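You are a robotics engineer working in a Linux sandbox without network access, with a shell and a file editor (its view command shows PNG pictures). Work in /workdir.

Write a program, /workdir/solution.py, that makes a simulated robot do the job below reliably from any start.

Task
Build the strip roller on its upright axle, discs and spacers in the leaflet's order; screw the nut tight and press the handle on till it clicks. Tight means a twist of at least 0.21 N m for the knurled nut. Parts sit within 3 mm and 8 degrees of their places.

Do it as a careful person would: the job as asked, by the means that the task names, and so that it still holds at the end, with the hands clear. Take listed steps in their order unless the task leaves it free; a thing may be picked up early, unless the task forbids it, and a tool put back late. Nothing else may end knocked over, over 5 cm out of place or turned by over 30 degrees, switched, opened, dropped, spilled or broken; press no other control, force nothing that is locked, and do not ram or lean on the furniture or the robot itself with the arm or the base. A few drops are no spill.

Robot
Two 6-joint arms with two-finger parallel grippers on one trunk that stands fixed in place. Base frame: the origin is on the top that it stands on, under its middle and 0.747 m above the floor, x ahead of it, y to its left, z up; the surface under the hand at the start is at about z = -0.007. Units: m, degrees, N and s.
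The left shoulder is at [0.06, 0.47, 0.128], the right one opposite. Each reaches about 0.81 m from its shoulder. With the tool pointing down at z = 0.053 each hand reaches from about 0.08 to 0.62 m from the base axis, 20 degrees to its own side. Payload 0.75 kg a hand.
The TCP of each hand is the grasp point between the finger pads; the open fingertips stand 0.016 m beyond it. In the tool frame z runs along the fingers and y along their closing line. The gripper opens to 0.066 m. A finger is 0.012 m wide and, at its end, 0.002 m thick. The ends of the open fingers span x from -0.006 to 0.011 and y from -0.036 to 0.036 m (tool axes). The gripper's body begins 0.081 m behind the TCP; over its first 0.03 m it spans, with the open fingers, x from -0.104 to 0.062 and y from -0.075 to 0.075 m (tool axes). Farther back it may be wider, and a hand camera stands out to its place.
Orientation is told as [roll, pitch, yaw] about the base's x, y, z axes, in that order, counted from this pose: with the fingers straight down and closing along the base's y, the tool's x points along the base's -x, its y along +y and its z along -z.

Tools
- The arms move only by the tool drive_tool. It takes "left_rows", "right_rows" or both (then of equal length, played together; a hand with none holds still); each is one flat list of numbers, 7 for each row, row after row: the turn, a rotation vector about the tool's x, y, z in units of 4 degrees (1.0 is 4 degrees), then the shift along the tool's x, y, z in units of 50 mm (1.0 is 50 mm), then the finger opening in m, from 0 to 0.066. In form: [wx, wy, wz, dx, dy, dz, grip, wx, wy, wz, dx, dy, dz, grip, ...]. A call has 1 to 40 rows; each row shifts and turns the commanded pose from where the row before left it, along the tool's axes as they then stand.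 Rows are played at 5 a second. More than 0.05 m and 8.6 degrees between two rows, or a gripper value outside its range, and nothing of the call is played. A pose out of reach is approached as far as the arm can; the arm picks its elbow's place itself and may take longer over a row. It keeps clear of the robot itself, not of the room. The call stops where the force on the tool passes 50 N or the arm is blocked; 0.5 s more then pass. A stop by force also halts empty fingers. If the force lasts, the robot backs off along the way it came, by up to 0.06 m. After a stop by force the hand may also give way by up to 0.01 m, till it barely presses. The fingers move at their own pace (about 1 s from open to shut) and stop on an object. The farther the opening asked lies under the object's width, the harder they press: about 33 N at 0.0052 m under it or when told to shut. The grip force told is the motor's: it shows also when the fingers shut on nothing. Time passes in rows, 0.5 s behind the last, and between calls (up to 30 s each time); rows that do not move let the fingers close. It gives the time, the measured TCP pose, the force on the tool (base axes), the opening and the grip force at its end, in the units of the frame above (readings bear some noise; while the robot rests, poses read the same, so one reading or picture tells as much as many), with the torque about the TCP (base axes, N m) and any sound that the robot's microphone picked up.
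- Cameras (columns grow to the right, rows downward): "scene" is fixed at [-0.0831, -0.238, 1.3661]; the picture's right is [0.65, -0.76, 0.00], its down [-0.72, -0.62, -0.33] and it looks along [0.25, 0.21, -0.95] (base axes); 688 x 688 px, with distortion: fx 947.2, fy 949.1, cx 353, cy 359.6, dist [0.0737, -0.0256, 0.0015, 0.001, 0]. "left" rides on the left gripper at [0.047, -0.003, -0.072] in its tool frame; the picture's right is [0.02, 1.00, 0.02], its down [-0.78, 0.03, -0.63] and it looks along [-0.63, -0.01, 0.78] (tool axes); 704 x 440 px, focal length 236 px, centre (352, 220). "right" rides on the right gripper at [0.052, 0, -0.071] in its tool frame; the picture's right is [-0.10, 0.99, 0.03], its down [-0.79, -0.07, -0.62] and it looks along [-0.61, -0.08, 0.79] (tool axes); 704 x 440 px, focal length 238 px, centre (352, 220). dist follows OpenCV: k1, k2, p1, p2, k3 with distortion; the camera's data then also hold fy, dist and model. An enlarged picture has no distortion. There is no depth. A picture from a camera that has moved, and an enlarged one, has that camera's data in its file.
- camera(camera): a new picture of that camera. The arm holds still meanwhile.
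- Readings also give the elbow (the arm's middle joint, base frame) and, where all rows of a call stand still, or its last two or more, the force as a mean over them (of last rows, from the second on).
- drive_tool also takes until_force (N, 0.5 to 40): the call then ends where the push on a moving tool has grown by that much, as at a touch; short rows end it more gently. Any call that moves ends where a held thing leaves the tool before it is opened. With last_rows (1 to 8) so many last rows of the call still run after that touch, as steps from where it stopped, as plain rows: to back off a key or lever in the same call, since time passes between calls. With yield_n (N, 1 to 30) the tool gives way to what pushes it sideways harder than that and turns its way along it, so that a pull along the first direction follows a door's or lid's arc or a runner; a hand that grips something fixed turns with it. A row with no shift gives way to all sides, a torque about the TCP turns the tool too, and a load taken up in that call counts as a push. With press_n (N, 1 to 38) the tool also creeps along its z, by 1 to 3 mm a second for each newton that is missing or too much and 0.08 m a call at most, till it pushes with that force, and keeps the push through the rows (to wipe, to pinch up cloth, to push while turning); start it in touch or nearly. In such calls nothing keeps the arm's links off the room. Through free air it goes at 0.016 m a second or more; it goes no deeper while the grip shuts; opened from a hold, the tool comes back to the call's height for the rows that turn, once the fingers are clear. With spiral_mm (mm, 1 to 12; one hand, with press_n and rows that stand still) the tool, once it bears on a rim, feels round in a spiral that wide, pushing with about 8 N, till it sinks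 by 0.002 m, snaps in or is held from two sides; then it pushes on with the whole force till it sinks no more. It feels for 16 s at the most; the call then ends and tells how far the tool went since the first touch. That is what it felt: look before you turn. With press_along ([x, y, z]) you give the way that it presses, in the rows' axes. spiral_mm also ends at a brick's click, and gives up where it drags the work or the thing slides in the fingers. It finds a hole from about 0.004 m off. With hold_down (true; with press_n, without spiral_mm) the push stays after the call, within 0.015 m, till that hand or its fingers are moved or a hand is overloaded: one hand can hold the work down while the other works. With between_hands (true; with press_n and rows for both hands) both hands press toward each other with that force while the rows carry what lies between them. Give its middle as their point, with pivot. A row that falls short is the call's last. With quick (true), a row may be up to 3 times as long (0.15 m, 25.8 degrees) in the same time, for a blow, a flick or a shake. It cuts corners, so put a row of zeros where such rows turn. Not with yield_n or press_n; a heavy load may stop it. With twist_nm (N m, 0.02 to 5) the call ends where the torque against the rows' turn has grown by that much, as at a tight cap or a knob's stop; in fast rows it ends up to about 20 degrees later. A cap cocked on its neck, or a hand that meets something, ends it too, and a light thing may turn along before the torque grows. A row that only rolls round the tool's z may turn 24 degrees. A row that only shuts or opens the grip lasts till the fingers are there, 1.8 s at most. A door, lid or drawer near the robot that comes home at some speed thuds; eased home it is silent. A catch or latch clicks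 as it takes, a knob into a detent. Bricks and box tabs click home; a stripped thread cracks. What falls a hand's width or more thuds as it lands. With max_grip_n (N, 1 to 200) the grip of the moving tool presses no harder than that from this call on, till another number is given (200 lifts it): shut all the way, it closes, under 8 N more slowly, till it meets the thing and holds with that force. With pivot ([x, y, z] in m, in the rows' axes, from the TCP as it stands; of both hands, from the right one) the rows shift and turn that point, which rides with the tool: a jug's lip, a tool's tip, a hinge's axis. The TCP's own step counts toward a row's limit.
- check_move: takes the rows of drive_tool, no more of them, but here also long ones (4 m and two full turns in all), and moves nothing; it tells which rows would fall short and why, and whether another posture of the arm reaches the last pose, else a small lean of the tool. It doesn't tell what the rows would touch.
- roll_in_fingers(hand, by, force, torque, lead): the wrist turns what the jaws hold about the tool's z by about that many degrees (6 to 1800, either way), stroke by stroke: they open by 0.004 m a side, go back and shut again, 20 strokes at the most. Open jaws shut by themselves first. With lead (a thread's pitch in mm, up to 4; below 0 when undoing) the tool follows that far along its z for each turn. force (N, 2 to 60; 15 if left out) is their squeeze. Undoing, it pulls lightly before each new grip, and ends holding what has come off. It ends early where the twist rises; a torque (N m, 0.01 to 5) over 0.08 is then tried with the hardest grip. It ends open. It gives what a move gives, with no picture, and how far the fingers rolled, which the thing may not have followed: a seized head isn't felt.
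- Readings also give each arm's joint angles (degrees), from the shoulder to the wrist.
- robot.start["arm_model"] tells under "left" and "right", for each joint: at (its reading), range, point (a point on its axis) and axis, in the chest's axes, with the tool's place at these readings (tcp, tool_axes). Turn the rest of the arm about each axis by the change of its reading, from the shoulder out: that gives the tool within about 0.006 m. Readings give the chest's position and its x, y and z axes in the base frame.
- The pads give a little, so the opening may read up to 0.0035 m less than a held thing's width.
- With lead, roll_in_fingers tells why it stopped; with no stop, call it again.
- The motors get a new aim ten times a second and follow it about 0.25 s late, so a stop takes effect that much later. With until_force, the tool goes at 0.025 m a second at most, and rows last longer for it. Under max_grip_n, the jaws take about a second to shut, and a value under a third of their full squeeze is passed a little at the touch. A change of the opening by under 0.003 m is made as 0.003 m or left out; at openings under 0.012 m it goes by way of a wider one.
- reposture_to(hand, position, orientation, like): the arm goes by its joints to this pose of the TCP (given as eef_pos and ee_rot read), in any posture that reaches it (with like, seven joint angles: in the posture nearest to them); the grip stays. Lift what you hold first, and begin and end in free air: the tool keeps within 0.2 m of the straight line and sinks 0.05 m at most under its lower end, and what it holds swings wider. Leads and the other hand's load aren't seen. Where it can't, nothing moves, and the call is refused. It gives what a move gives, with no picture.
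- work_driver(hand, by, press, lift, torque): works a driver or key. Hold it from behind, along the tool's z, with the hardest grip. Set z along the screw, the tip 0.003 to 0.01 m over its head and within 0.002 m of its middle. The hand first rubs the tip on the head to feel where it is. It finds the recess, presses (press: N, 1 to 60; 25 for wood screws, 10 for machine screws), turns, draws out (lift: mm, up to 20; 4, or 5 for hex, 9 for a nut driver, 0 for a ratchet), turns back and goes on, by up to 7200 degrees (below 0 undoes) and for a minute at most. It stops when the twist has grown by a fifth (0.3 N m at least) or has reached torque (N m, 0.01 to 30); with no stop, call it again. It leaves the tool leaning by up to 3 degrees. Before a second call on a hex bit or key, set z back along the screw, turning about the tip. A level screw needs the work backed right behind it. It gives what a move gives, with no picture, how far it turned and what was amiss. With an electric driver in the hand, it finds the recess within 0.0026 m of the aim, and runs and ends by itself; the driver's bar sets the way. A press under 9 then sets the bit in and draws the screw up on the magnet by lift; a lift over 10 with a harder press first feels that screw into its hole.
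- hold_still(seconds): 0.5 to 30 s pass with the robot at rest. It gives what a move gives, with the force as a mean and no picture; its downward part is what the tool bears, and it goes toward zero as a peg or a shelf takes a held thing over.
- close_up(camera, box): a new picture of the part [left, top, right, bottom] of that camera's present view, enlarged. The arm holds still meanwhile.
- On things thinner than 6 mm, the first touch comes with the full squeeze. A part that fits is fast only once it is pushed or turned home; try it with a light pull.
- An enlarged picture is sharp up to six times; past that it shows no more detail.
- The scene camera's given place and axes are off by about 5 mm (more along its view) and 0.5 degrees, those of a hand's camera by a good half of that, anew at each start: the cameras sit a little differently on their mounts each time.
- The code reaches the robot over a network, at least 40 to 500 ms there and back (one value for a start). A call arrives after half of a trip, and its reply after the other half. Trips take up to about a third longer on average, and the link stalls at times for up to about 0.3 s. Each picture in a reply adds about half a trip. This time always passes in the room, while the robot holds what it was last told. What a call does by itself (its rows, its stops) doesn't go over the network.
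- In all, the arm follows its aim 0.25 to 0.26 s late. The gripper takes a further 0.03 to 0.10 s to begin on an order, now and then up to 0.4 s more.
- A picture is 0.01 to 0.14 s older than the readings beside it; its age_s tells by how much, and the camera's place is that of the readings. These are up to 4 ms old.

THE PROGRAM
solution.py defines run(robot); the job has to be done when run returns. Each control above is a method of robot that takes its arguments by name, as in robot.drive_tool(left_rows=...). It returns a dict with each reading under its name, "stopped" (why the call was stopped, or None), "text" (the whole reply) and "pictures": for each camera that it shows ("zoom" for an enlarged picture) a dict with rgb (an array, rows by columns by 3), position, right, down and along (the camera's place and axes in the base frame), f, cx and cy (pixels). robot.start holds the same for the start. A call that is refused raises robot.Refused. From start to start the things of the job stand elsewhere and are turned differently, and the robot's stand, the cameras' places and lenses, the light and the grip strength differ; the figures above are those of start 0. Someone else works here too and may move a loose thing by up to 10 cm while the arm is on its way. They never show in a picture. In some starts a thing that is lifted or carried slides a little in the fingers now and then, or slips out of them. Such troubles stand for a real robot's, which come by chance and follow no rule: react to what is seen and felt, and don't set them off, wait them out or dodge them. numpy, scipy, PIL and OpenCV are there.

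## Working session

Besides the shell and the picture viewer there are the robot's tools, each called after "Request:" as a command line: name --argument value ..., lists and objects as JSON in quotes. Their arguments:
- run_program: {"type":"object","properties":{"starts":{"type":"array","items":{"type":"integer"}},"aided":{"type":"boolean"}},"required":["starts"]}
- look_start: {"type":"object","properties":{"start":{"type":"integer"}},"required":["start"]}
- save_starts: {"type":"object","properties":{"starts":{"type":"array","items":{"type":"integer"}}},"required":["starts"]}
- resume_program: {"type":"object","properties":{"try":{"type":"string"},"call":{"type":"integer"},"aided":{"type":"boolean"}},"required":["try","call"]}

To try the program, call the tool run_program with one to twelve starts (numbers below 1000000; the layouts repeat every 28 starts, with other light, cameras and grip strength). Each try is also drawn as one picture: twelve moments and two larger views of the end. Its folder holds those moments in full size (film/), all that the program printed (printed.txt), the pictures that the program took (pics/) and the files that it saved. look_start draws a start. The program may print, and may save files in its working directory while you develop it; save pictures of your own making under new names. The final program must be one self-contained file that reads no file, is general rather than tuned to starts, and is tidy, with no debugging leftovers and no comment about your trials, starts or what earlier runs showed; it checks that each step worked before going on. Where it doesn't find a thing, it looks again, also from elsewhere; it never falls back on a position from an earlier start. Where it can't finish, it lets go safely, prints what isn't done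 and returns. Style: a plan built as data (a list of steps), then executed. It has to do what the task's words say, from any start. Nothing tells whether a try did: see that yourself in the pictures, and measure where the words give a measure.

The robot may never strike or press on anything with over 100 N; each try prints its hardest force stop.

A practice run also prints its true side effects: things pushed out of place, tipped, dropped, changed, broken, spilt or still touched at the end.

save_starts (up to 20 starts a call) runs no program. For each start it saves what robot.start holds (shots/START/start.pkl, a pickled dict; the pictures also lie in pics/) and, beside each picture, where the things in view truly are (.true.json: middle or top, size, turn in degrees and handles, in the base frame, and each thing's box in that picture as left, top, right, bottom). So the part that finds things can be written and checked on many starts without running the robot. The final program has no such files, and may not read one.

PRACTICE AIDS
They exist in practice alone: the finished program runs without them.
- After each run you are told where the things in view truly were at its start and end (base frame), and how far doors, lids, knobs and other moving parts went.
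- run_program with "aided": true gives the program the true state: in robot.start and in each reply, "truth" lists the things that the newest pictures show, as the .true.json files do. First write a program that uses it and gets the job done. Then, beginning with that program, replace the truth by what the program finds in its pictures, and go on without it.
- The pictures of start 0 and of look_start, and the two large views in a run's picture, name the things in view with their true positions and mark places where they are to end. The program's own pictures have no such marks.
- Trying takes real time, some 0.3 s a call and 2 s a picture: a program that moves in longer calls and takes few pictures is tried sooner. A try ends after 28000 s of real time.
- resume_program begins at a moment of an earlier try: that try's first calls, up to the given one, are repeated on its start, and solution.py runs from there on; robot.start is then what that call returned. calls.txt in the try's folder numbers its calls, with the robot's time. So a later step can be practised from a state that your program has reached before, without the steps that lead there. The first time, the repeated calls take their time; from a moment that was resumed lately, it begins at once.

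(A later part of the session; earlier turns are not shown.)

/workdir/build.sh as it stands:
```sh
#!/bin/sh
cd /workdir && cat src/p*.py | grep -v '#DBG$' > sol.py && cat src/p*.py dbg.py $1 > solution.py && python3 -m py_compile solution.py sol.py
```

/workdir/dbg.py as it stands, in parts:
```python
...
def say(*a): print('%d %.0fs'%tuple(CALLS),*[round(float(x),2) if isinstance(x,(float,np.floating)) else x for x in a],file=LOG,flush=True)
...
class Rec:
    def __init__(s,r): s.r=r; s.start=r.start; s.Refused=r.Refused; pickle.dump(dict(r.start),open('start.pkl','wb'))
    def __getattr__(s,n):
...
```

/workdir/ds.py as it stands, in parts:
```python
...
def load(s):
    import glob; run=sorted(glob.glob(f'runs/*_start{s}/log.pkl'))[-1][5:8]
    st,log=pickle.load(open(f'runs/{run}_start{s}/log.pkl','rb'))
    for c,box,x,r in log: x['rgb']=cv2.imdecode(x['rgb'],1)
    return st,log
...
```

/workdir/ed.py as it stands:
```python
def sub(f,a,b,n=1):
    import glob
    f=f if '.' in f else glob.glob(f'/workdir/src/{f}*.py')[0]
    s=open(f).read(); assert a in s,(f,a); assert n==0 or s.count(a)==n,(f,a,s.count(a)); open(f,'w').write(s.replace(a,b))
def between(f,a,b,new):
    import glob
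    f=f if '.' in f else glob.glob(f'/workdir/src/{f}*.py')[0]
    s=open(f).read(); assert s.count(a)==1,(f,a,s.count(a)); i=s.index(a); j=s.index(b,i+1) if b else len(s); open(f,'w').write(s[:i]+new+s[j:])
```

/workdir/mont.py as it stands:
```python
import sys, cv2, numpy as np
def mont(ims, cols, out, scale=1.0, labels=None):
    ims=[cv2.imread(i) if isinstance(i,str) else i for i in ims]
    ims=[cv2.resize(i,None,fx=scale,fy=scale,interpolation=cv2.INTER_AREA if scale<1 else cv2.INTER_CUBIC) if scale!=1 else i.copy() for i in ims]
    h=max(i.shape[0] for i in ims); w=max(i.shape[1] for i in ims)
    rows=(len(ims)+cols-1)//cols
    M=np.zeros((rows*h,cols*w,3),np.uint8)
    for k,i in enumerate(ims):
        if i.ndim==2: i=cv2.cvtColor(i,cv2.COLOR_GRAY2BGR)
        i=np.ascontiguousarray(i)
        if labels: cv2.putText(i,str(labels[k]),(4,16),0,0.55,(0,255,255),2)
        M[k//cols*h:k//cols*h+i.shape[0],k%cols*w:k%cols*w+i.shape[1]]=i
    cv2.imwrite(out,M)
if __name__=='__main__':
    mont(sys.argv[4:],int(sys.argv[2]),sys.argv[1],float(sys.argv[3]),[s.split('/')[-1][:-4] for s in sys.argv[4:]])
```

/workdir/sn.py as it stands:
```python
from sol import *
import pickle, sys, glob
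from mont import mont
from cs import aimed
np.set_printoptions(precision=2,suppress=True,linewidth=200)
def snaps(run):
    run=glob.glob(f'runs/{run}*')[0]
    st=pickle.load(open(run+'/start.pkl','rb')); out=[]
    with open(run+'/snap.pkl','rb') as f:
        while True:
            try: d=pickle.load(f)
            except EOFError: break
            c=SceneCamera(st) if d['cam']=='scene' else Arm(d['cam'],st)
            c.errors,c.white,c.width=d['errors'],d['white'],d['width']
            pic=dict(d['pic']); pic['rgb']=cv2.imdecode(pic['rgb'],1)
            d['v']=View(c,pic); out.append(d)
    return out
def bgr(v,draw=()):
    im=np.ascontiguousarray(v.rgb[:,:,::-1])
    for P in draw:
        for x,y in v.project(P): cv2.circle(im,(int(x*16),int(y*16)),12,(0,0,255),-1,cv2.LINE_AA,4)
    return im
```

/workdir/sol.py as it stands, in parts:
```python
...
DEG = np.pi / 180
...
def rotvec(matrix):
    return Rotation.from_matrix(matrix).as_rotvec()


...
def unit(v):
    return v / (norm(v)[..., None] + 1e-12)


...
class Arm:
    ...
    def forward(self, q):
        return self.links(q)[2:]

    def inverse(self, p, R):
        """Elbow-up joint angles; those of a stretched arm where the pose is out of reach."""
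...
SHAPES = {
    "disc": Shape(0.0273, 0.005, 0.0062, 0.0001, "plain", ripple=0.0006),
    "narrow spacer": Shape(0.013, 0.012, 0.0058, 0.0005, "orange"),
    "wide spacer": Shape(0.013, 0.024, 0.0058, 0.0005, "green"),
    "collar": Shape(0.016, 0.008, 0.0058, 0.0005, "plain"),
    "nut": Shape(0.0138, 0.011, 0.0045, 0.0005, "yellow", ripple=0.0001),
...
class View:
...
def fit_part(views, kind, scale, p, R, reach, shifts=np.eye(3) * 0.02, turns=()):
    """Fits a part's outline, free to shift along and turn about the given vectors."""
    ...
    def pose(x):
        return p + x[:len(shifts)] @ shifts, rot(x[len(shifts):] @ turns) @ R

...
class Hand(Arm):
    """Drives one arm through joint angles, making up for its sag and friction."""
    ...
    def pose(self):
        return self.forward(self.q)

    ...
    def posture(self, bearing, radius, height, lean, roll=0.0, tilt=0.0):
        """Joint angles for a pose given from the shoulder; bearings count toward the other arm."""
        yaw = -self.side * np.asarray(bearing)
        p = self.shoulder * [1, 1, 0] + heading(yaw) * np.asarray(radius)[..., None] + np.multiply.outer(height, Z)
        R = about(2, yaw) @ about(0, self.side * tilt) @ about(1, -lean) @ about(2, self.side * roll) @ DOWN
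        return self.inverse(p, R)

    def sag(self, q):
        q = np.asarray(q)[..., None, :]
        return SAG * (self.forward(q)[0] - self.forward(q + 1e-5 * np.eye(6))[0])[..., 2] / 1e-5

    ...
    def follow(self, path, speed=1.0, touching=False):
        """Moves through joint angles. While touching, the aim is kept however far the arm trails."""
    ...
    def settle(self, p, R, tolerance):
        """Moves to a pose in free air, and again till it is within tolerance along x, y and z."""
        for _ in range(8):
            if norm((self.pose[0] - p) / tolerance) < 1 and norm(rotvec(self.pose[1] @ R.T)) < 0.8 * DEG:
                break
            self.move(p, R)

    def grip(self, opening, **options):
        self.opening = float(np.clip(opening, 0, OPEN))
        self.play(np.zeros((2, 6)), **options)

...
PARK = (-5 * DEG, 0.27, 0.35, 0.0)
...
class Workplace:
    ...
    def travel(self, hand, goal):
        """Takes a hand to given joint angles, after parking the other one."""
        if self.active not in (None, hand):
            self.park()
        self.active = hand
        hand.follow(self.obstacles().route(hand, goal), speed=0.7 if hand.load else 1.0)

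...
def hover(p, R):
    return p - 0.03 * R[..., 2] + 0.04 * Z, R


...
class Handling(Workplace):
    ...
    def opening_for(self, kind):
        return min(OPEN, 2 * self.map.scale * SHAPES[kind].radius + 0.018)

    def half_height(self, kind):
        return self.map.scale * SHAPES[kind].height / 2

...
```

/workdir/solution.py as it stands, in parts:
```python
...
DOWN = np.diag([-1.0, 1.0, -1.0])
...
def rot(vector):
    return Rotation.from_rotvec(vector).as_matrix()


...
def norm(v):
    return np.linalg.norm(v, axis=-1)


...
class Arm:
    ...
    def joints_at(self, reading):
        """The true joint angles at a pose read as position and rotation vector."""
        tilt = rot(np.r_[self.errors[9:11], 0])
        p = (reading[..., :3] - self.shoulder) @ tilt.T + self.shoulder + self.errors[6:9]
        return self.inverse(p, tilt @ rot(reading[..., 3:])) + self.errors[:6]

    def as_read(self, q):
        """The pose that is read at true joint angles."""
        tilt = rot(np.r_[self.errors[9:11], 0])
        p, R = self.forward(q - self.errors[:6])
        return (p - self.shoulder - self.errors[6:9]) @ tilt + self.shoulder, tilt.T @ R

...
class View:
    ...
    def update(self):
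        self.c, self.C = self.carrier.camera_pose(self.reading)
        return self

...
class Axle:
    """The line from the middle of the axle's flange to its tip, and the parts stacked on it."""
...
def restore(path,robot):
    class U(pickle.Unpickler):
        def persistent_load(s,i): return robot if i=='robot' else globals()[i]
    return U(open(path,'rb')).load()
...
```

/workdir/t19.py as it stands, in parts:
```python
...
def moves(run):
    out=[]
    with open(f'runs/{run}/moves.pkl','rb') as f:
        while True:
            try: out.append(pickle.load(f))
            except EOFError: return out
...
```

View /workdir/start0/pics/000_scene.png

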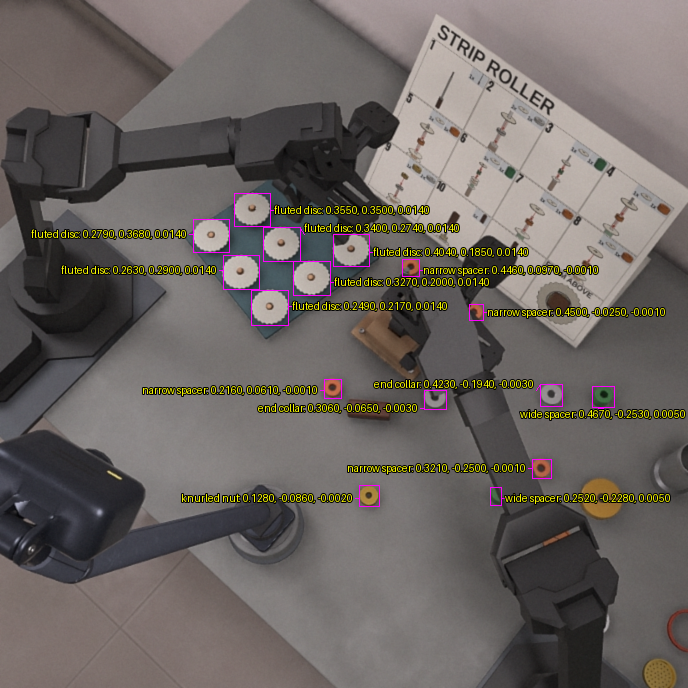

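```bash
cd /workdir && export OMP_NUM_THREADS=1 OPENBLAS_NUM_THREADS=1 && cp -r src src_ctx3 && cat > t22.py <<'E'
from sn import *
import itertools
st=pickle.load(open('runs/014_start35/start.pkl','rb'))
M=[]
for r in ('013_start35','014_start35','015_start35'):
    try: f=open(f'runs/{r}/moves.pkl','rb')
    except: continue
    while True:
        try: M.append(pickle.load(f))
        except EOFError: break
print(len(M))
class Rb: start=st
H={n:Hand(Rb,n) for n in('left','right')}
def jac(h,q):
    p,R=h.forward(q); p1,R1=h.forward(q+1e-5*np.eye(6)); return np.c_[p1-p,rotvec(R1@R.T)]/1e-5
A=[];B=[];T=[];W=[]
for name,path,aims,q,before,after,touch,err in M:
    h=H[name]; h.errors=err
    l0=aims[0]+h.sag(path[0])-path[0]; l1=aims[-1]+h.sag(q)-q
    t0=-jac(h,path[0])@np.r_[before[0],before[1]]; t1=-jac(h,q)@np.r_[after[0],after[1]]
    if np.abs(path[-1]-path[0]).max()<12*DEG: A.append(l1-l0); B.append(t1-t0)
    T.append(t1)
A=np.array(A);B=np.array(B);T=np.array(T)
for j in range(6):
    k=(B[:,j]@B[:,j])/(A[:,j]@B[:,j]); k2=(A[:,j]@B[:,j])/(A[:,j]@A[:,j])
    print(j,'K',round(k,1),round(k2,1),'res deg',np.std(A[:,j]-B[:,j]/k)/DEG,'corr',np.corrcoef(A[:,j],B[:,j])[0,1],'torque pct',np.percentile(T[:,j],[5,25,50,75,95]))
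# seat test: present vs absent
order=['collar','disc','wide spacer','disc','narrow spacer','disc','narrow spacer','disc','wide spacer','disc','narrow spacer','disc','narrow spacer','disc','collar','nut']
S=[d for r in('013_start35','014_start35') for d in snaps(r) if d['tag']=='seat']
k=0
for d in S:
    while order[k]!=d['kind']: k+=1
    s=d['scale']; nx=order[k+1]; p2=d['p']+s*(SHAPES[d['kind']].height+SHAPES[nx].height)/2*Z
    o=[]
    for kind,p in((d['kind'],d['p']),(nx,p2)):
        p1,_,sup=fit_part([d['v']],kind,s,p,d['R'],0.003,np.diag([0.0003,0.0003,0.003]))
        o+= [kind,(p1-p)*1e3,round(sup,2)]
    print(*o, round(np.degrees(np.arcsin(unit(d['v'].c-d['p'])[2]))));k+=1
E
python3 t22.py; ls runs; tail -n 5 runs/013_start33/log.txt | cut -c1-600; ls runs/013_start33
```

```text
245
0 K 347.1 93.8 res deg 0.31100866543773836 corr 0.5152500902763618 torque pct [-1.78 -0.5   0.05  0.58  1.58]
1 K 1118.9 21.1 res deg 0.5786752982317981 corr 0.1265187928303138 torque pct [-2.46 -1.13  0.07  0.98  1.77]
2 K 395.0 287.6 res deg 0.2840719632614259 corr 0.8542250245111656 torque pct [-3.73 -1.91  0.73  2.39  3.45]
3 K -1343.2 -3.8 res deg 0.28812261969146435 corr -0.054091402188005816 torque pct [-0.37 -0.15  0.06  0.2   0.43]
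4 K -4901.9 -38.0 res deg 0.2940282248204314 corr -0.0875933762260451 torque pct [-2.89 -1.49  0.16  1.64  2.77]
5 K 21.3 8.2 res deg 0.34731298994673704 corr 0.6203404363380947 torque pct [-0.1  -0.06  0.01  0.08  0.14]
collar [-0.38 -0.7   1.07] 0.71 disc [ 0.02 -0.03 -1.08] 0.34 34
disc [0.34 0.08 0.3 ] 0.89 wide spacer [-0.23 -0.28  5.45] 0.06 35
wide spacer [-0.46  1.24  1.91] 0.9 disc [ 0.   -0.04 -1.38] 0.3 33
disc [ 0.37 -0.11  1.13] 0.87 narrow spacer [ 0.27  0.29 -4.55] 0.11 27
narrow spacer [-0.29  0.42  1.81] 0.88 disc [-0.11 -0.17 -1.28] 0.29 27
disc [ 0.2  -0.26  2.69] 0.88 narrow spacer [ 0.17  0.19 -1.3 ] 0.09 33
narrow spacer [-0.29  1.05  2.24] 0.89 disc [-0.01  0.01 -1.85] 0.31 24
disc [ 0.37 -0.06  1.86] 0.75 wide spacer [ 0.01 -0.02  3.66] 0.1 20
wide spacer [-0.53 -0.84  1.27] 0.89 disc [ 0.2  -0.17  0.68] 0.12 13
disc [0.41 0.01 2.07] 0.61 narrow spacer [-0.   -0.02  3.59] 0.1 19
narrow spacer [-0.32 -0.6   1.94] 0.88 disc [-0.07  0.06 -0.07] 0.24 18
disc [ 0.19 -0.16  2.21] 0.76 narrow spacer [0.14 0.14 3.81] 0.13 18
narrow spacer [-0.42  0.31 -1.49] 0.88 disc [ 0.08  0.07 -3.86] 0.57 28
disc [ 0.37 -0.05 -1.2 ] 0.96 collar [-0.09 -0.11  1.95] 0.2 20
collar [-0.79  0.44 -1.22] 0.94 nut [-0.15 -0.1  -2.57] 0.33 21
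003_start2
004_start2
005_start0
006_start0
006_start5
007_start28
008_start28
008_start29
008_start30
008_start32
008_start33
008_start36
008_start40
008_start41
008_start45
008_start55
009_start31
009_start34
009_start35
009_start37
009_start52
009_start53
010_start34
011_start33
011_start35
011_start52
012_start33
012_start35
013_start33
013_start35
014_start35
015_start35
118 226s calibrated left 13 [0.6 1.4 4.8] 0.98 -4.29
119 231s ['    ~~~~~~~~~~~^^^^^^^^^', '  File "solution.py", line 1190, in travel', '    hand.follow(self.obstacles().route(hand, goal), speed=0.7 if hand.load else 1.0)', '                ~~~~~~~~~~~~~~~~~~~~~~^^^^^^^^^^^^', '  File "solution.py", line 1158, in route', '    raise Trouble(f"there is no free way for the {hand.name} hand")', '<run_path>.Trouble: there is no free way for the right hand', '']
119 231s 184.99
calls.txt
film
film.png
log.txt
pics
printed.txt
solution.py
start.pkl
```

```bash
cd /workdir && export OMP_NUM_THREADS=1 OPENBLAS_NUM_THREADS=1 && python3 - <<'E'
from sn import *
st=pickle.load(open('runs/013_start33/start.pkl','rb'))
class Rb: start=st
for n in('left','right'):
    h=Hand(Rb,n); print(h.limits/DEG); print(h.posture(*PARK)/DEG)
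print([k for k in st]); print(st['text'][:300])
E
cat runs/014_start35/log.txt | tail -n 42 | cut -c1-200; cat tr.py; cat fake.py; cat x5.py
```

```text
[[-175. -104.    2. -175. -105. -175.]
 [ 175.   70.  178.  175.  126.  175.]]
[  5.   -12.48  79.74   0.   112.74  -0.  ]
[[-175. -104.    2. -175. -105. -175.]
 [ 175.   70.  178.  175.  126.  175.]]
[ -5.   -12.48  79.74   0.   112.74   0.  ]
['stopped', 'text', 'clock', 'left_eef_pos', 'left_ee_rot', 'left_contact_force', 'left_wrist_torque', 'left_width', 'left_grip_force', 'left_joint angles', 'left_elbow', 'right_eef_pos', 'right_ee_rot', 'right_contact_force', 'right_wrist_torque', 'right_width', 'right_grip_force', 'right_joint angles', 'right_elbow', 'chest position', 'chest axes', 'truth', 'pictures', 'arm_model']
clock: 0.0
left_eef_pos: [0.2778, 0.0819, 0.2975]
left_ee_rot: [1.1, 0.6, -0.3]
left_contact_force: [-1.4, 1.3, -0.6]
left_wrist_torque: [-0.04, -0.04, -0.01]
left_width: 0.066
left_grip_force: 0.2
left_joint angles: [60.7, 23.3, 0.0, 43.7, 0.0, 114.3, 60.3]
left_elbow: [0.1451, 0.3189, 0.38]
right_
180 967s   seat [ 0.   0.  -1.1] 0.94
180 967s saved s14
180 967s pick collar [300.   59.7  -0.6] left 20.0 35.0 18.75
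182 972s   place [-0.6 -0.   0.5] 0.76
187 978s   place [-0.6 -0.4 -0. ] 0.94
187 978s   at [-0.2  0.6 -0.7] [ 0.2  3.7 -2.1]
188 980s   shut 27.9 [-0.8 -0.1 -0.6] [ 1.3 -1.   0. ]
191 984s   load [-0.3 -0.3  0.5] [ 0.1 -0.3 -0.1] 0.8 27.9
195 993s   axle 0.85 [-0.2  0.2  0.1] [372.4  38.6 234.3] [ 0.1 -0.1]
197 995s   load [-0.1  0.1  0.2] [ 0.1 -0.1 -0.1] 0.92 27.9
199 999s   lower -6.0 [ 0.8 -0.2 -0.2] [ 7.5 -9.4  3.5] [-0.3 -0.6  0.5 -0.  -0.2 -0.2]
200 999s   load [-0.  0. -0.] [-0.   0.1  0. ] 0.89 27.9
201 1001s   lower -33.75 [-0.7  0.1 -1.1] [ 2.9 -4.4  2.1] [-0.3  0.6 -0.1  0.1  0.3 -0.1]
202 1001s   load [ 0. -0.  0.] [-0.3 -0.   0.2] 0.87 27.9
205 1005s   seat [-0.  -0.  -1.6] 0.8
205 1005s saved s15
205 1005s pick nut [ 505.7 -164.3    0.8] right 120.0 40.0 16.89
208 1015s   place [ 0.5 -0.6  0.5] 1.0
212 1019s   place [ 0.2 -0.8  0.1] 1.0
212 1019s   at [-0.3 -0.2 -0.2] [2.3 0.4 3.7]
213 1021s   shut 24.5 [-1.1 -0.4 -0.2] [-4.8 -1.7  3.5]
216 1025s   load [0.  0.3 0.3] [ 0.2 -0.6 -0.1] 0.99 24.5
220 1036s   axle 0.89 [-0.2  0.1 -0.2] [372.2  38.7 234.1] [ 0.  -0.1]
222 1038s   load [ 0.4 -0.1 -0.6] [-0.1  1.   0.1] 1.0 24.5
228 1044s saved nut
229 1046s   lower 0.0 [ 0.8 -0.8  1.1] [5.4 7.9 3.1] [ 0.3  0.1  0.6  0.1 -0.4 -0.4]
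230 1046s   load [ 0.1 -0.  -0.2] [-0.   0.2  0. ] 1.0 24.5
231 1047s   lower -3.0 [-0.2 -0.2  1.1] [ 7.4 12.8  3.7] [ 0.3 -0.3  0.2  0.1  0.  -0.4]
232 1047s   load [ 0.2 -0.  -0.3] [-0.1  0.3  0.1] 1.0 24.5
233 1049s   lower -6.0 [ 1.3 -1.   1. ] [ 7.9 11.2  1.3] [ 0.3 -0.3  0.3  0.2  0.  -0.1]
234 1049s   load [ 0. -0. -0.] [-0.1 -0.2  0.1] 1.0 24.5
235 1051s   lower -10.0 [ 0.3 -0.5  2.1] [3.3 5.2 4.1] [ 0.3  0.7  0.3  0.4 -0.  -0.6]
236 1051s   load [-0.  0.  0.] [-0. -0.  0.] 1.0 24.5
237 1053s   lower -15.0 [ 0.3 -0.3  3.3] [4.1 4.8 3.8] [ 0.3  0.7  0.4  0.4 -0.  -0.6]
238 1053s   load [-0.3  0.1  0.5] [ 0.1 -0.5 -0.1] 0.97 24.5
239 1055s   lower -20.0 [-0.6 -1.1  4.1] [1.2 4.7 3.5] [-0.4  0.9  0.3  0.5  0.1 -0.6]
240 1055s   load [ 0.2 -0.  -0.3] [-0.   0.3  0. ] 0.99 24.5
241 1057s   lower -25.0 [ 1.3 -0.8  5.2] [3.5 3.4 3.9] [-0.4  0.9  0.5  1.1  0.  -1.1]
242 1057s   load [-0.2  0.   0.4] [ 0.2 -0.4 -0.1] 0.98 24.5
243 1059s   lower -30.0 [ 1.9 -0.8  8.7] [1.8 6.1 5.5] [-0.5  1.1  0.5  1.6  0.3 -1.6]
244 1059s   load [ 0.3 -0.  -0.2] [-0.9  1.9  0.8] 0.99 24.5
244 1059s 675.7
import json,glob,collections,pickle,numpy as np
def truth(i):
    T={}
    for f in glob.glob(f'shots/{i}/pics/*.true.json'):
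        for t in json.load(open(f))['things']:
            T[(t['name'],tuple(t.get('centre',t.get('top',[]))))]=t
    return list(T.values())
if __name__=='__main__':
    A=collections.defaultdict(list)
    for i in range(28):
        T=truth(i)
        s=pickle.load(open(f'shots/{i}/start.pkl','rb'))
        print(i,dict(collections.Counter(t['name'][:6] for t in T)), s['pictures']['scene']['position'].round(2), round(s['pictures']['scene']['f']))
        for t in T: A[t['name']].append(t)
    for n,L in A.items():
        c=np.array([t['centre'] for t in L]); z=np.array([t['size'] for t in L])
        print(n,len(L),c.min(0),c.max(0),z.min(0),z.max(0),set(t['tilt'] for t in L), set(k for t in L for k in t))
from cs import *
st,log=load(31)
class Fake:
    start=st
    def __init__(s):
        s.A={h:Arm(h,st) for h in('left','right')}; s.P={h:a.read_pose(st) for h,a in s.A.items()}
    def drive_tool(s,**k):
        r=dict(st,stopped=None)
        for h in s.A:
            p,R=s.P[h]
            for row in np.reshape(k.get(h+'_rows',[]),(-1,7)):
                assert norm(row[:3])*4<8.6 and norm(row[3:6])<1,row
                p=p+R@row[3:6]*0.05; R=R@rot(row[:3]*4*DEG)
            s.P[h]=p,R; r[h+'_eef_pos']=p; r[h+'_ee_rot']=Rotation.from_matrix(R@DOWN).as_euler('xyz',degrees=True)
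        return r
w=Workplace(Fake())
_,C,V,table,scale,parts=cached(31)
w.views=sum(V.values(),[]); w.map.table,w.map.scale=table,scale; w.map.parts=[Part(k,p,on_peg=g) for k,p,g,n in parts]; sw=[]
for h in('left','right'):
    R=[v for v in V[h] if v.f<300]; sw+=[R[:8],R[8:17]]
w.find_fixtures(sw); print(read_spacers(w.leaflet,w.views),len(w.fixtures))
for hand in w.hands:
    for P in [PARK]+SWEEPS[0][:1]+SWEEPS[1][:1]+TWISTED+[PARK]:
        q=hand.posture(*P); print(q/DEG,hand.allows(q)); hand.follow(np.linspace(hand.q,q,40))
for hand in w.hands:
    for part in w.map.parts[::2]:
        t=time.time(); q,sc=w.viewpoint(hand,part.p,0.17,lambda s,q:s@-Z,0.05); t1=time.time()
        if sc>-9: w.travel(hand,q)
        print(hand.name,part.kind,'%.2f %.2f %.2f'%(sc,t1-t,time.time()-t1))
print(w.axle.fit([v for v in w.views if v.sees(w.axle.tip)],0.004),w.axle.foot,w.axle.tip)

def run(robot):
    robot=Rec(robot); w=restore('/workdir/runs/013_start35/s7.pkl',robot); t=time.time(); robot.start=pickle.load(open('/workdir/runs/013_start35/start.pkl','rb')); pickle.dump(robot.start,open('start.pkl','wb'))
    try:
        for p in w.map.loose('disc'): p.p+=[-0.001,0.008,0]
        for k in ['disc','wide spacer','disc','narrow spacer','disc','narrow spacer','disc','collar']:
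            w.slide_on(k); save(w,'s%d'%len(w.axle.stack))
        hand=w.fetch('nut'); w.turn=w.line_up(hand); save(w,'nut')
        for h in (0,-0.003,-0.006,-0.01,-0.015,-0.02,-0.025,-0.03):
            w.lower(hand,h,w.turn,0.1); w.check_load(hand)
            if hand.force[2]>9: break
    except Exception: oops(w)
    say(time.time()-t)
```

```bash
cd /workdir && export OMP_NUM_THREADS=1 OPENBLAS_NUM_THREADS=1 && mkdir -p dry && cat > dry.py <<'E'
"""dry run of solution.py with a kinematic stub robot and stubbed vision; exec'd into G"""
import os,sys,pickle,time,numpy as np
os.chdir('/workdir/dry')
import types
m=types.ModuleType('drymod'); sys.modules['drymod']=m; G=m.__dict__
exec(compile(open('/workdir/solution.py').read(),'solution.py','exec'),G); globals().update({k:v for k,v in G.items() if not k.startswith('__')})
class Fake:
    class Refused(Exception): pass
    def __init__(s,run,state):
        st=pickle.load(open(f'/workdir/runs/{run}/start.pkl','rb')); w=restore(f'/workdir/runs/{run}/{state}.pkl',None)
        s.P={h.name:(h.reading[:3],rot(h.reading[3:])) for h in w.hands}; s.r=dict(st,stopped=None,text='',clock=0.); s.r.pop('truth',None); s.turned=0
        for h in w.hands: s.r[h.name+'_width']=h.width
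        s.start=s.drive_tool(); s.H={h.name:h for h in w.hands}
        for h in w.hands: s.P[h.name]=h.as_read(h.q-h.sag(h.q))
    def drive_tool(s,**k):
        r=s.r; r['stopped']=None
        for h in s.P:
            p,R=s.P[h]; rows=np.reshape(k.get(h+'_rows',[]),(-1,7))
            for row in rows:
                assert norm(row[:3])*4<8.6 and norm(row[3:6])<1 and 0<=row[6]<=0.066,row
                p=p+R@row[3:6]*0.05; R=R@rot(row[:3]*4*DEG); r[h+'_width']=row[6] or 0.03; r['clock']+=0.2
            s.P[h]=p,R
            if k:
                H=s.H[h]; q=H.joints_at(np.r_[p,rotvec(R)]); p,R=H.as_read(q+H.sag(q+H.sag(q)))
            r[h+'_eef_pos']=p; r[h+'_ee_rot']=Rotation.from_matrix(R@DOWN).as_euler('xyz',degrees=True)
        r['clock']+=0.8
        if 'twist_nm' in k:
            s.turned+=1
            if s.turned>3: r['stopped']='twist'
        return dict(r)
class V:
    c=np.zeros(3)
Hand.look=lambda s,p=None:V
G['FRICTION']*=0.0
G['snap']=lambda *a,**k:None; G['save']=lambda *a:None; G['moved']=lambda *a:None
G['fit_part']=lambda v,k,s,p,R,*a,**kw:(p,R,0.9)
G['seek_part']=lambda v,k,s,P,T,count=1:[(P[min(2,len(P)-1)],T[len(T)//2],0.9)]
G['bore_darkness']=lambda *a:0.5
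Axle.fit=lambda *a:0.9
if __name__=='__main__':
    G['run'](Fake(sys.argv[1],sys.argv[2])); print(open('log.txt').read())
E
time python3 dry.py 014_start35 nut | cut -c1-330
```

```text
3 6s   seat [0. 0. 0.] 0.9 0.0
3 6s True
3 6s strokes left [  29.9 -138.1] 45.0
4 10s EXC Traceback (most recent call last): | File "solution.py", line 2125, in run | w.screw_down('nut'); save(w,'down'); say(time.time()-t) | File "solution.py", line 1934, in screw_down | for hand, path in self.strokes(kind, 25): | File "solution.py", line 1920, in strokes | self.travel(hand, hand.inverse(*hover(p[0], R[0]))
4 10s strokes left [  29.9 -138.1] 45.0
4 10s EXC Traceback (most recent call last): | File "solution.py", line 2129, in run | for n,(hand,path) in enumerate(w.strokes('nut',3)): | File "solution.py", line 1920, in strokes | self.travel(hand, hand.inverse(*hover(p[0], R[0]))) | File "solution.py", line 1266, in travel | hand.follow(self.obstacles().route(hand, goal), 
6 17s   place [0. 0. 0.] 0.9
6 17s bore -1 0.5
6 17s pick handle [ 346.2 -225.1    6.6] right 60.22 -35.0 19.18
7 22s   place [0. 0. 0.] 0.9
10 27s   place [0. 0. 0.] 0.9
10 27s   at [0. 0. 0.] [-0.7 -0.6  0.3]
13 33s   load [0. 0. 0.] [0. 0. 0.] 0.9 30.0
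15 42s   axle True [0. 0. 0.] [372.2  38.7 232.7] [ 0.  -0.1]
16 44s   load [0. 0. 0.] [0. 0. 0.] 0.9 30.0
18 48s   lower [0. 0. 0.] [-0.7 -0.6  0.3] [-0.  0.  0.  0.  0. -0.]
18 48s   load [0. 0. 0.] [0. 0. 0.] 0.9 30.0
19 49s   lower -11.08 [0. 0. 0.] [-0.7 -0.6  0.3] [-0.  0.  0.  0.  0. -0.]
21 52s   seat [0. 0. 0.] 0.9 0.0
21 52s 0.36
25 66s press left [-54.1  11.2  71.6  -0.   62.1  -0. ] [ 0. -0. -4.] [-1.1 -0.8  0.2]
26 67s push 8 [ -2.3   3.2 -22.7] [ 2.8  2.  -0. ] [-1.1 -0.8  0.2] [ 0. -0.  0.] [-0.  0.  0.  0.  0.  0.]
27 68s push 13 [ -5.3   7.4 -50.5] [6.6 4.8 0. ] [-1.1 -0.8  0.2] [ 0. -0.  0.] [-0.  0.  0.  0.  0.  0.]
28 71s EXC Traceback (most recent call last): | File "solution.py", line 2145, in run | w.press_home('handle'); save(w,'home') | File "solution.py", line 1984, in press_home | raise Trouble(f"the {kind} did not click") | drymod.Trouble: the handle did not click
31 78s   seat [0. 0. 0.] 0.9 0.0
31 78s 0.0
32 84s 0.48

real	0m0.898s
user	0m0.788s
sys	0m0.049s
```

```bash
cd /workdir && export OMP_NUM_THREADS=1 OPENBLAS_NUM_THREADS=1 && python3 - <<'E'
from ed import *
between('p8','''        hand.opening = self.opening_for(kind)
        p, R = self.stroke_poses''','    def screw_down','''        p, R = self.stroke_poses(yaws, lean)
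        if norm(hand.pose[0] - p[0]) > 0.02:
            hand.opening, middle = self.opening_for(kind), len(yaws) // 2
            self.travel(hand, hand.inverse(*hover(p[middle], R[middle])))
            self.descend(hand, p[middle], R[middle])
        for _ in range(int(turns * 2 * np.pi / np.ptp(yaws)) + 1):
            path = hand.inverse(p, R)
            hand.follow(path[norm(path - hand.q).argmin()::-1], speed=1.2)
            axle.gap += self.sight_on_axle(hand, kind, axle.top - 2 * self.half_height(kind) * axle.up) or 0.0
            p, R = self.stroke_poses(yaws, lean)
            hand.settle(p[0], R[0], [0.002, 0.002, 0.0012])
            yield hand, hand.inverse(p, R)
            hand.grip(self.opening_for(kind) - 0.004)

''')
sub('p8','''            drift = (hand.pose[0] - p) * [1, 1, 0]
            if hand.heard_click or norm(drift) > 0.009 or norm(hand.force) > 43:
                break
            hand.push(-force * Z - 500 * drift)''','''            drift = hand.pose[0] - p
            if hand.heard_click or norm(drift[:2]) > 0.009 or -drift[2] > self.axle.gap + 0.008 or norm(hand.force) > 43:
                break
            hand.push(np.r_[-500 * drift[:2], -force])''')
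E
./build.sh x7.py; time python3 dry.py 014_start35 nut | cut -c1-230 | grep -v "place\|load\|seat"
```

```text
3 6s True
3 6s strokes left [  29.9 -138.1] 45.0
10 25s   grip 30.0 [-1.1 -0.8  0.2] [ 1. -1.  3.]
11 32s EXC Traceback (most recent call last): | File "solution.py", line 2125, in run | w.screw_down('nut'); save(w,'down'); say(time.time()-t) | File "solution.py", line 1942, in screw_down | say('stroke', self.axle.gap * 1e3, sn
11 32s strokes left [  29.9 -138.1] 45.0
13 40s EXC Traceback (most recent call last): | File "solution.py", line 2131, in run | hand.grip(0.0); say('grip',hand.width*1e3,hand.force,hand.torque*100,tru(robot,'nut')) | File "solution.py", line 2114, in tru | return [(t.ge
17 57s bore -1 0.5
17 57s pick handle [ 346.2 -225.1    6.6] right 60.22 -35.0 19.18
21 68s   at [0. 0. 0.] [-0.7 -0.6  0.3]
26 83s   axle True [0. 0. 0.] [372.2  38.7 232.7] [ 0.  -0.1]
29 88s   lower [0. 0. 0.] [-0.7 -0.6  0.3] [-0.  0.  0.  0.  0. -0.]
30 90s   lower -11.08 [0. 0. 0.] [-0.7 -0.6  0.3] [-0.  0.  0.  0.  0. -0.]
32 93s 0.37
36 106s press left [-54.1  11.2  71.6  -0.   62.1  -0. ] [ 0. -0. -4.] [-1.1 -0.8  0.2]
37 107s push 8 [ -2.3   3.2 -22.7] [ 2.8  2.  -0. ] [-1.1 -0.8  0.2] [ 0. -0.  0.] [-0.  0.  0.  0.  0.  0.]
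38 110s EXC Traceback (most recent call last): | File "solution.py", line 2145, in run | w.press_home('handle'); save(w,'home') | File "solution.py", line 1984, in press_home | raise Trouble(f"the {kind} did not click") | drymod.T
41 117s 0.0
42 123s 0.48

real	0m0.751s
user	0m0.717s
sys	0m0.037s
```

```bash
cd /workdir && export OMP_NUM_THREADS=1 OPENBLAS_NUM_THREADS=1 && sed -i 's/s.r=r; s.start=r.start;/s.r=r; s.truth=[]; s.start=r.start;/' dbg.py && ./build.sh x7.py; python3 dry.py 014_start35 nut | cut -c1-200 | grep -v "place\|load\|seat" | head -32
```

```text
3 6s True
3 6s strokes left [  29.9 -138.1] 45.0
10 25s   grip 30.0 [-1.1 -0.8  0.2] [ 1. -1.  3.]
11 32s stroke 0.0 False 42 [0. 0. 0.] [-1.1 -0.8  0.2] [ 1. -1.  3.] []
14 41s   grip 30.0 [-1.1 -0.8  0.2] [ 1. -1.  3.]
15 49s stroke 0.0 False 42 [0. 0. 0.] [-1.1 -0.8  0.2] [ 1. -1.  3.] []
18 58s   grip 30.0 [-1.1 -0.8  0.2] [ 1. -1.  3.]
19 65s stroke 0.0 False 42 [0. 0. 0.] [-1.1 -0.8  0.2] [ 1. -1.  3.] []
22 75s   grip 30.0 [-1.1 -0.8  0.2] [ 1. -1.  3.]
23 82s drive_tool twist []
23 82s stroke 0.0 True 42 [0. 0. 0.] [-1.1 -0.8  0.2] [ 1. -1.  3.] []
26 92s 0.1
26 92s strokes left [  29.9 -138.1] 45.0
29 103s drive_tool twist []
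29 103s tight 11 [-1.1 -0.8  0.2] [ 1. -1.  3.] []
32 107s 0.14
32 107s strokes left [  29.9 -138.1] 45.0
38 121s grip 30.0 [-1.1 -0.8  0.2] [ 1. -1.  3.] []
39 128s drive_tool twist []
39 128s again True 7 [-1.1 -0.8  0.2] [ 1. -1.  3.] [0.9 0.  0.  0.  0.  0. ] []
43 134s grip 30.0 [-1.1 -0.8  0.2] [ 1. -1.  3.] []
44 135s force 4 [-0. -0. -4.] [-1.1 -0.8  0.2] [ 1. -1.  3.] []
45 136s force 8 [-0. -0. -8.] [-1.1 -0.8  0.2] [ 1. -1.  3.] []
46 137s force 12 [ -0.  -0. -12.] [-1.1 -0.8  0.2] [ 1. -1.  3.] []
47 138s force 16 [ -0.  -0. -16.] [-1.1 -0.8  0.2] [ 1. -1.  3.] []
48 140s force 20 [ -0.  -0. -20.] [-1.1 -0.8  0.2] [ 1. -1.  3.] []
49 141s force 24 [ -0.  -0. -24.] [-1.1 -0.8  0.2] [ 1. -1.  3.] []
50 142s force 28 [ -0.  -0. -28.] [-1.1 -0.8  0.2] [ 1. -1.  3.] []
51 143s force 32 [ -0.  -0. -32.] [-1.1 -0.8  0.2] [ 1. -1.  3.] []
52 144s force 36 [ -0.  -0. -36.] [-1.1 -0.8  0.2] [ 1. -1.  3.] []
53 146s force 40 [ -0.  -0. -40.] [-1.1 -0.8  0.2] [ 1. -1.  3.] []
54 147s force 44 [ -0.  -0. -44.] [-1.1 -0.8  0.2] [ 1. -1.  3.] []
```

```bash
cd /workdir && export OMP_NUM_THREADS=1 OPENBLAS_NUM_THREADS=1 && python3 - <<'E'
from ed import *
between('p8','''    def strokes(self, kind, turns):''','    def screw_down','''    def strokes(self, kind, turns, from_middle=False):
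        """Sets the open fingers around the nut time after time; yields the hand and a clockwise stroke."""
        axle = self.axle
        hand, yaws, lean = self.widest_stroke()
        say('strokes', hand.name, yaws[[0, -1]] / DEG, lean / DEG)  #DBG
        middle = len(yaws) // 2
        first = middle if from_middle else 0
        p, R = self.stroke_poses(yaws, lean)
        if norm(hand.pose[0] - p[0]) > 0.02:
            hand.opening = self.opening_for(kind)
            self.travel(hand, hand.inverse(*hover(p[middle], R[middle])))
            self.descend(hand, p[middle], R[middle])
        for _ in range(int(turns * 2 * np.pi / np.ptp(yaws[first:])) + 1):
            path = hand.inverse(*self.stroke_poses(yaws, lean))
            now = norm(path - hand.q).argmin()
            hand.follow(path[now:first + 1] if now < first else path[first:now + 1][::-1], speed=1.2)
            axle.gap += self.sight_on_axle(hand, kind, axle.top - 2 * self.half_height(kind) * axle.up) or 0.0
            p, R = self.stroke_poses(yaws[first:], lean)
            hand.settle(p[0], R[0], [0.002, 0.002, 0.0012])
            yield hand, hand.inverse(p, R)
            hand.grip(self.opening_for(kind) - 0.004)

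''')
sub('p8','self.strokes(kind, 3)','self.strokes(kind, 3, from_middle=True)')
sub('x7.py',"w.strokes('nut',3)","w.strokes('nut',3,True)")
E
./build.sh x7.py; time python3 dry.py 014_start35 nut | cut -c1-130 | grep -v "place\|load\|seat\|force\|grip"
```

```text
3 6s True
3 6s strokes left [  29.9 -138.1] 45.0
11 32s stroke 0.0 False 42 [0. 0. 0.] [-1.1 -0.8  0.2] [ 1. -1.  3.] []
15 49s stroke 0.0 False 42 [0. 0. 0.] [-1.1 -0.8  0.2] [ 1. -1.  3.] []
19 65s stroke 0.0 False 42 [0. 0. 0.] [-1.1 -0.8  0.2] [ 1. -1.  3.] []
23 82s drive_tool twist []
23 82s stroke 0.0 True 42 [0. 0. 0.] [-1.1 -0.8  0.2] [ 1. -1.  3.] []
26 92s 0.11
26 92s strokes left [  29.9 -138.1] 45.0
29 106s drive_tool twist []
29 106s tight 7 [-1.1 -0.8  0.2] [ 1. -1.  3.] []
32 111s 0.15
32 111s strokes left [  29.9 -138.1] 45.0
39 129s drive_tool twist []
39 129s again True 7 [-1.1 -0.8  0.2] [ 1. -1.  3.] [ 0.9  0.   0.   0.  -0.   0. ] []
59 158s 0.24
61 168s bore -1 0.5
61 168s pick handle [ 346.2 -225.1    6.6] right 60.22 -35.0 19.18
65 178s   at [0. 0. 0.] [-0.7 -0.6  0.3]
70 193s   axle True [0. 0. 0.] [372.2  38.7 232.7] [ 0.  -0.1]
73 199s   lower [0. 0. 0.] [-0.7 -0.6  0.3] [-0.  0.  0.  0.  0. -0.]
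74 200s   lower -11.08 [0. 0. 0.] [-0.7 -0.6  0.3] [-0.  0.  0.  0.  0. -0.]
76 203s 0.49
80 217s press left [-54.1  11.2  71.6  -0.   62.1  -0. ] [ 0. -0. -4.] [-1.1 -0.8  0.2]
81 218s push 8 [ -2.3   3.2 -22.7] [ 2.8  2.  -0. ] [-1.1 -0.8  0.2] [ 0. -0.  0.] [-0.  0.  0.  0.  0.  0.]
82 220s EXC Traceback (most recent call last): | File "solution.py", line 2148, in run | w.press_home('handle'); save(w,'home') | 
85 227s 0.0
86 233s 0.6

real	0m0.884s
user	0m0.847s
sys	0m0.038s
```

Request:
resume_program --try "014_start35" --call 599 --aided true

```text
start 35: the program ran to its end; ended at 1419 s after 138 calls; force stops 1, the hardest at 50 N; side effects: none; picture: runs/016_start35/film.png
truly, at the start (base frame, m): end collar middle [0.15, 0.129, -0.002], turned 24.0 degrees; fluted disc middle [0.3, 0.178, 0.014], turned -94.0 degrees; wide spacer middle [0.396, -0.256, 0.006], turned -82.0 degrees; fluted disc middle [0.297, 0.248, 0.014], turned 115.0 degrees; narrow spacer middle [0.346, 0.12, 0.0], turned -121.0 degrees; fluted disc middle [0.294, 0.32, 0.014], turned 80.0 degrees; narrow spacer middle [0.295, -0.016, 0.0], turned -162.0 degrees; fluted disc middle [0.371, 0.181, 0.014], turned -79.0 degrees; wide spacer middle [0.323, -0.115, 0.006], turned -171.0 degrees; fluted disc middle [0.37, 0.252, 0.014], turned -80.0 degrees; narrow spacer middle [0.177, -0.135, 0.0], turned -30.0 degrees; fluted disc middle [0.367, 0.32, 0.014], turned -71.0 degrees; narrow spacer middle [0.241, -0.251, 0.0], turned -13.0 degrees; fluted disc middle [0.446, 0.184, 0.014], turned 96.0 degrees; end collar middle [0.298, 0.057, -0.002], turned 5.0 degrees; knurled nut middle [0.502, -0.168, 0.0], turned -162.0 degrees
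truly, at the end (base frame, m): fluted disc middle [0.37, 0.036, 0.194], turned -172.0 degrees; wide spacer middle [0.37, 0.035, 0.149], turned -153.0 degrees; fluted disc middle [0.37, 0.035, 0.163], turned -25.0 degrees; narrow spacer middle [0.37, 0.035, 0.186], turned -122.0 degrees; fluted disc middle [0.37, 0.035, 0.178], turned 163.0 degrees; fluted disc middle [0.37, 0.035, 0.136], turned -129.0 degrees; wide spacer middle [0.37, 0.035, 0.091], turned -171.0 degrees; fluted disc middle [0.37, 0.035, 0.12], turned -5.0 degrees; fluted disc middle [0.37, 0.035, 0.077], turned -11.0 degrees; narrow spacer middle [0.37, 0.035, 0.171], turned 99.0 degrees; fluted disc middle [0.37, 0.035, 0.104], turned 144.0 degrees; end collar middle [0.37, 0.036, 0.2], turned 176.0 degrees; knurled nut middle [0.37, 0.035, 0.209], turned -128.0 degrees; roller handle middle [0.342, -0.228, 0.006], turned -120.0 degrees; press barrel middle [0.468, -0.475, 0.055], turned -63.0 degrees; sealing ring middle [0.331, -0.528, -0.001], turned -110.0 degrees
```

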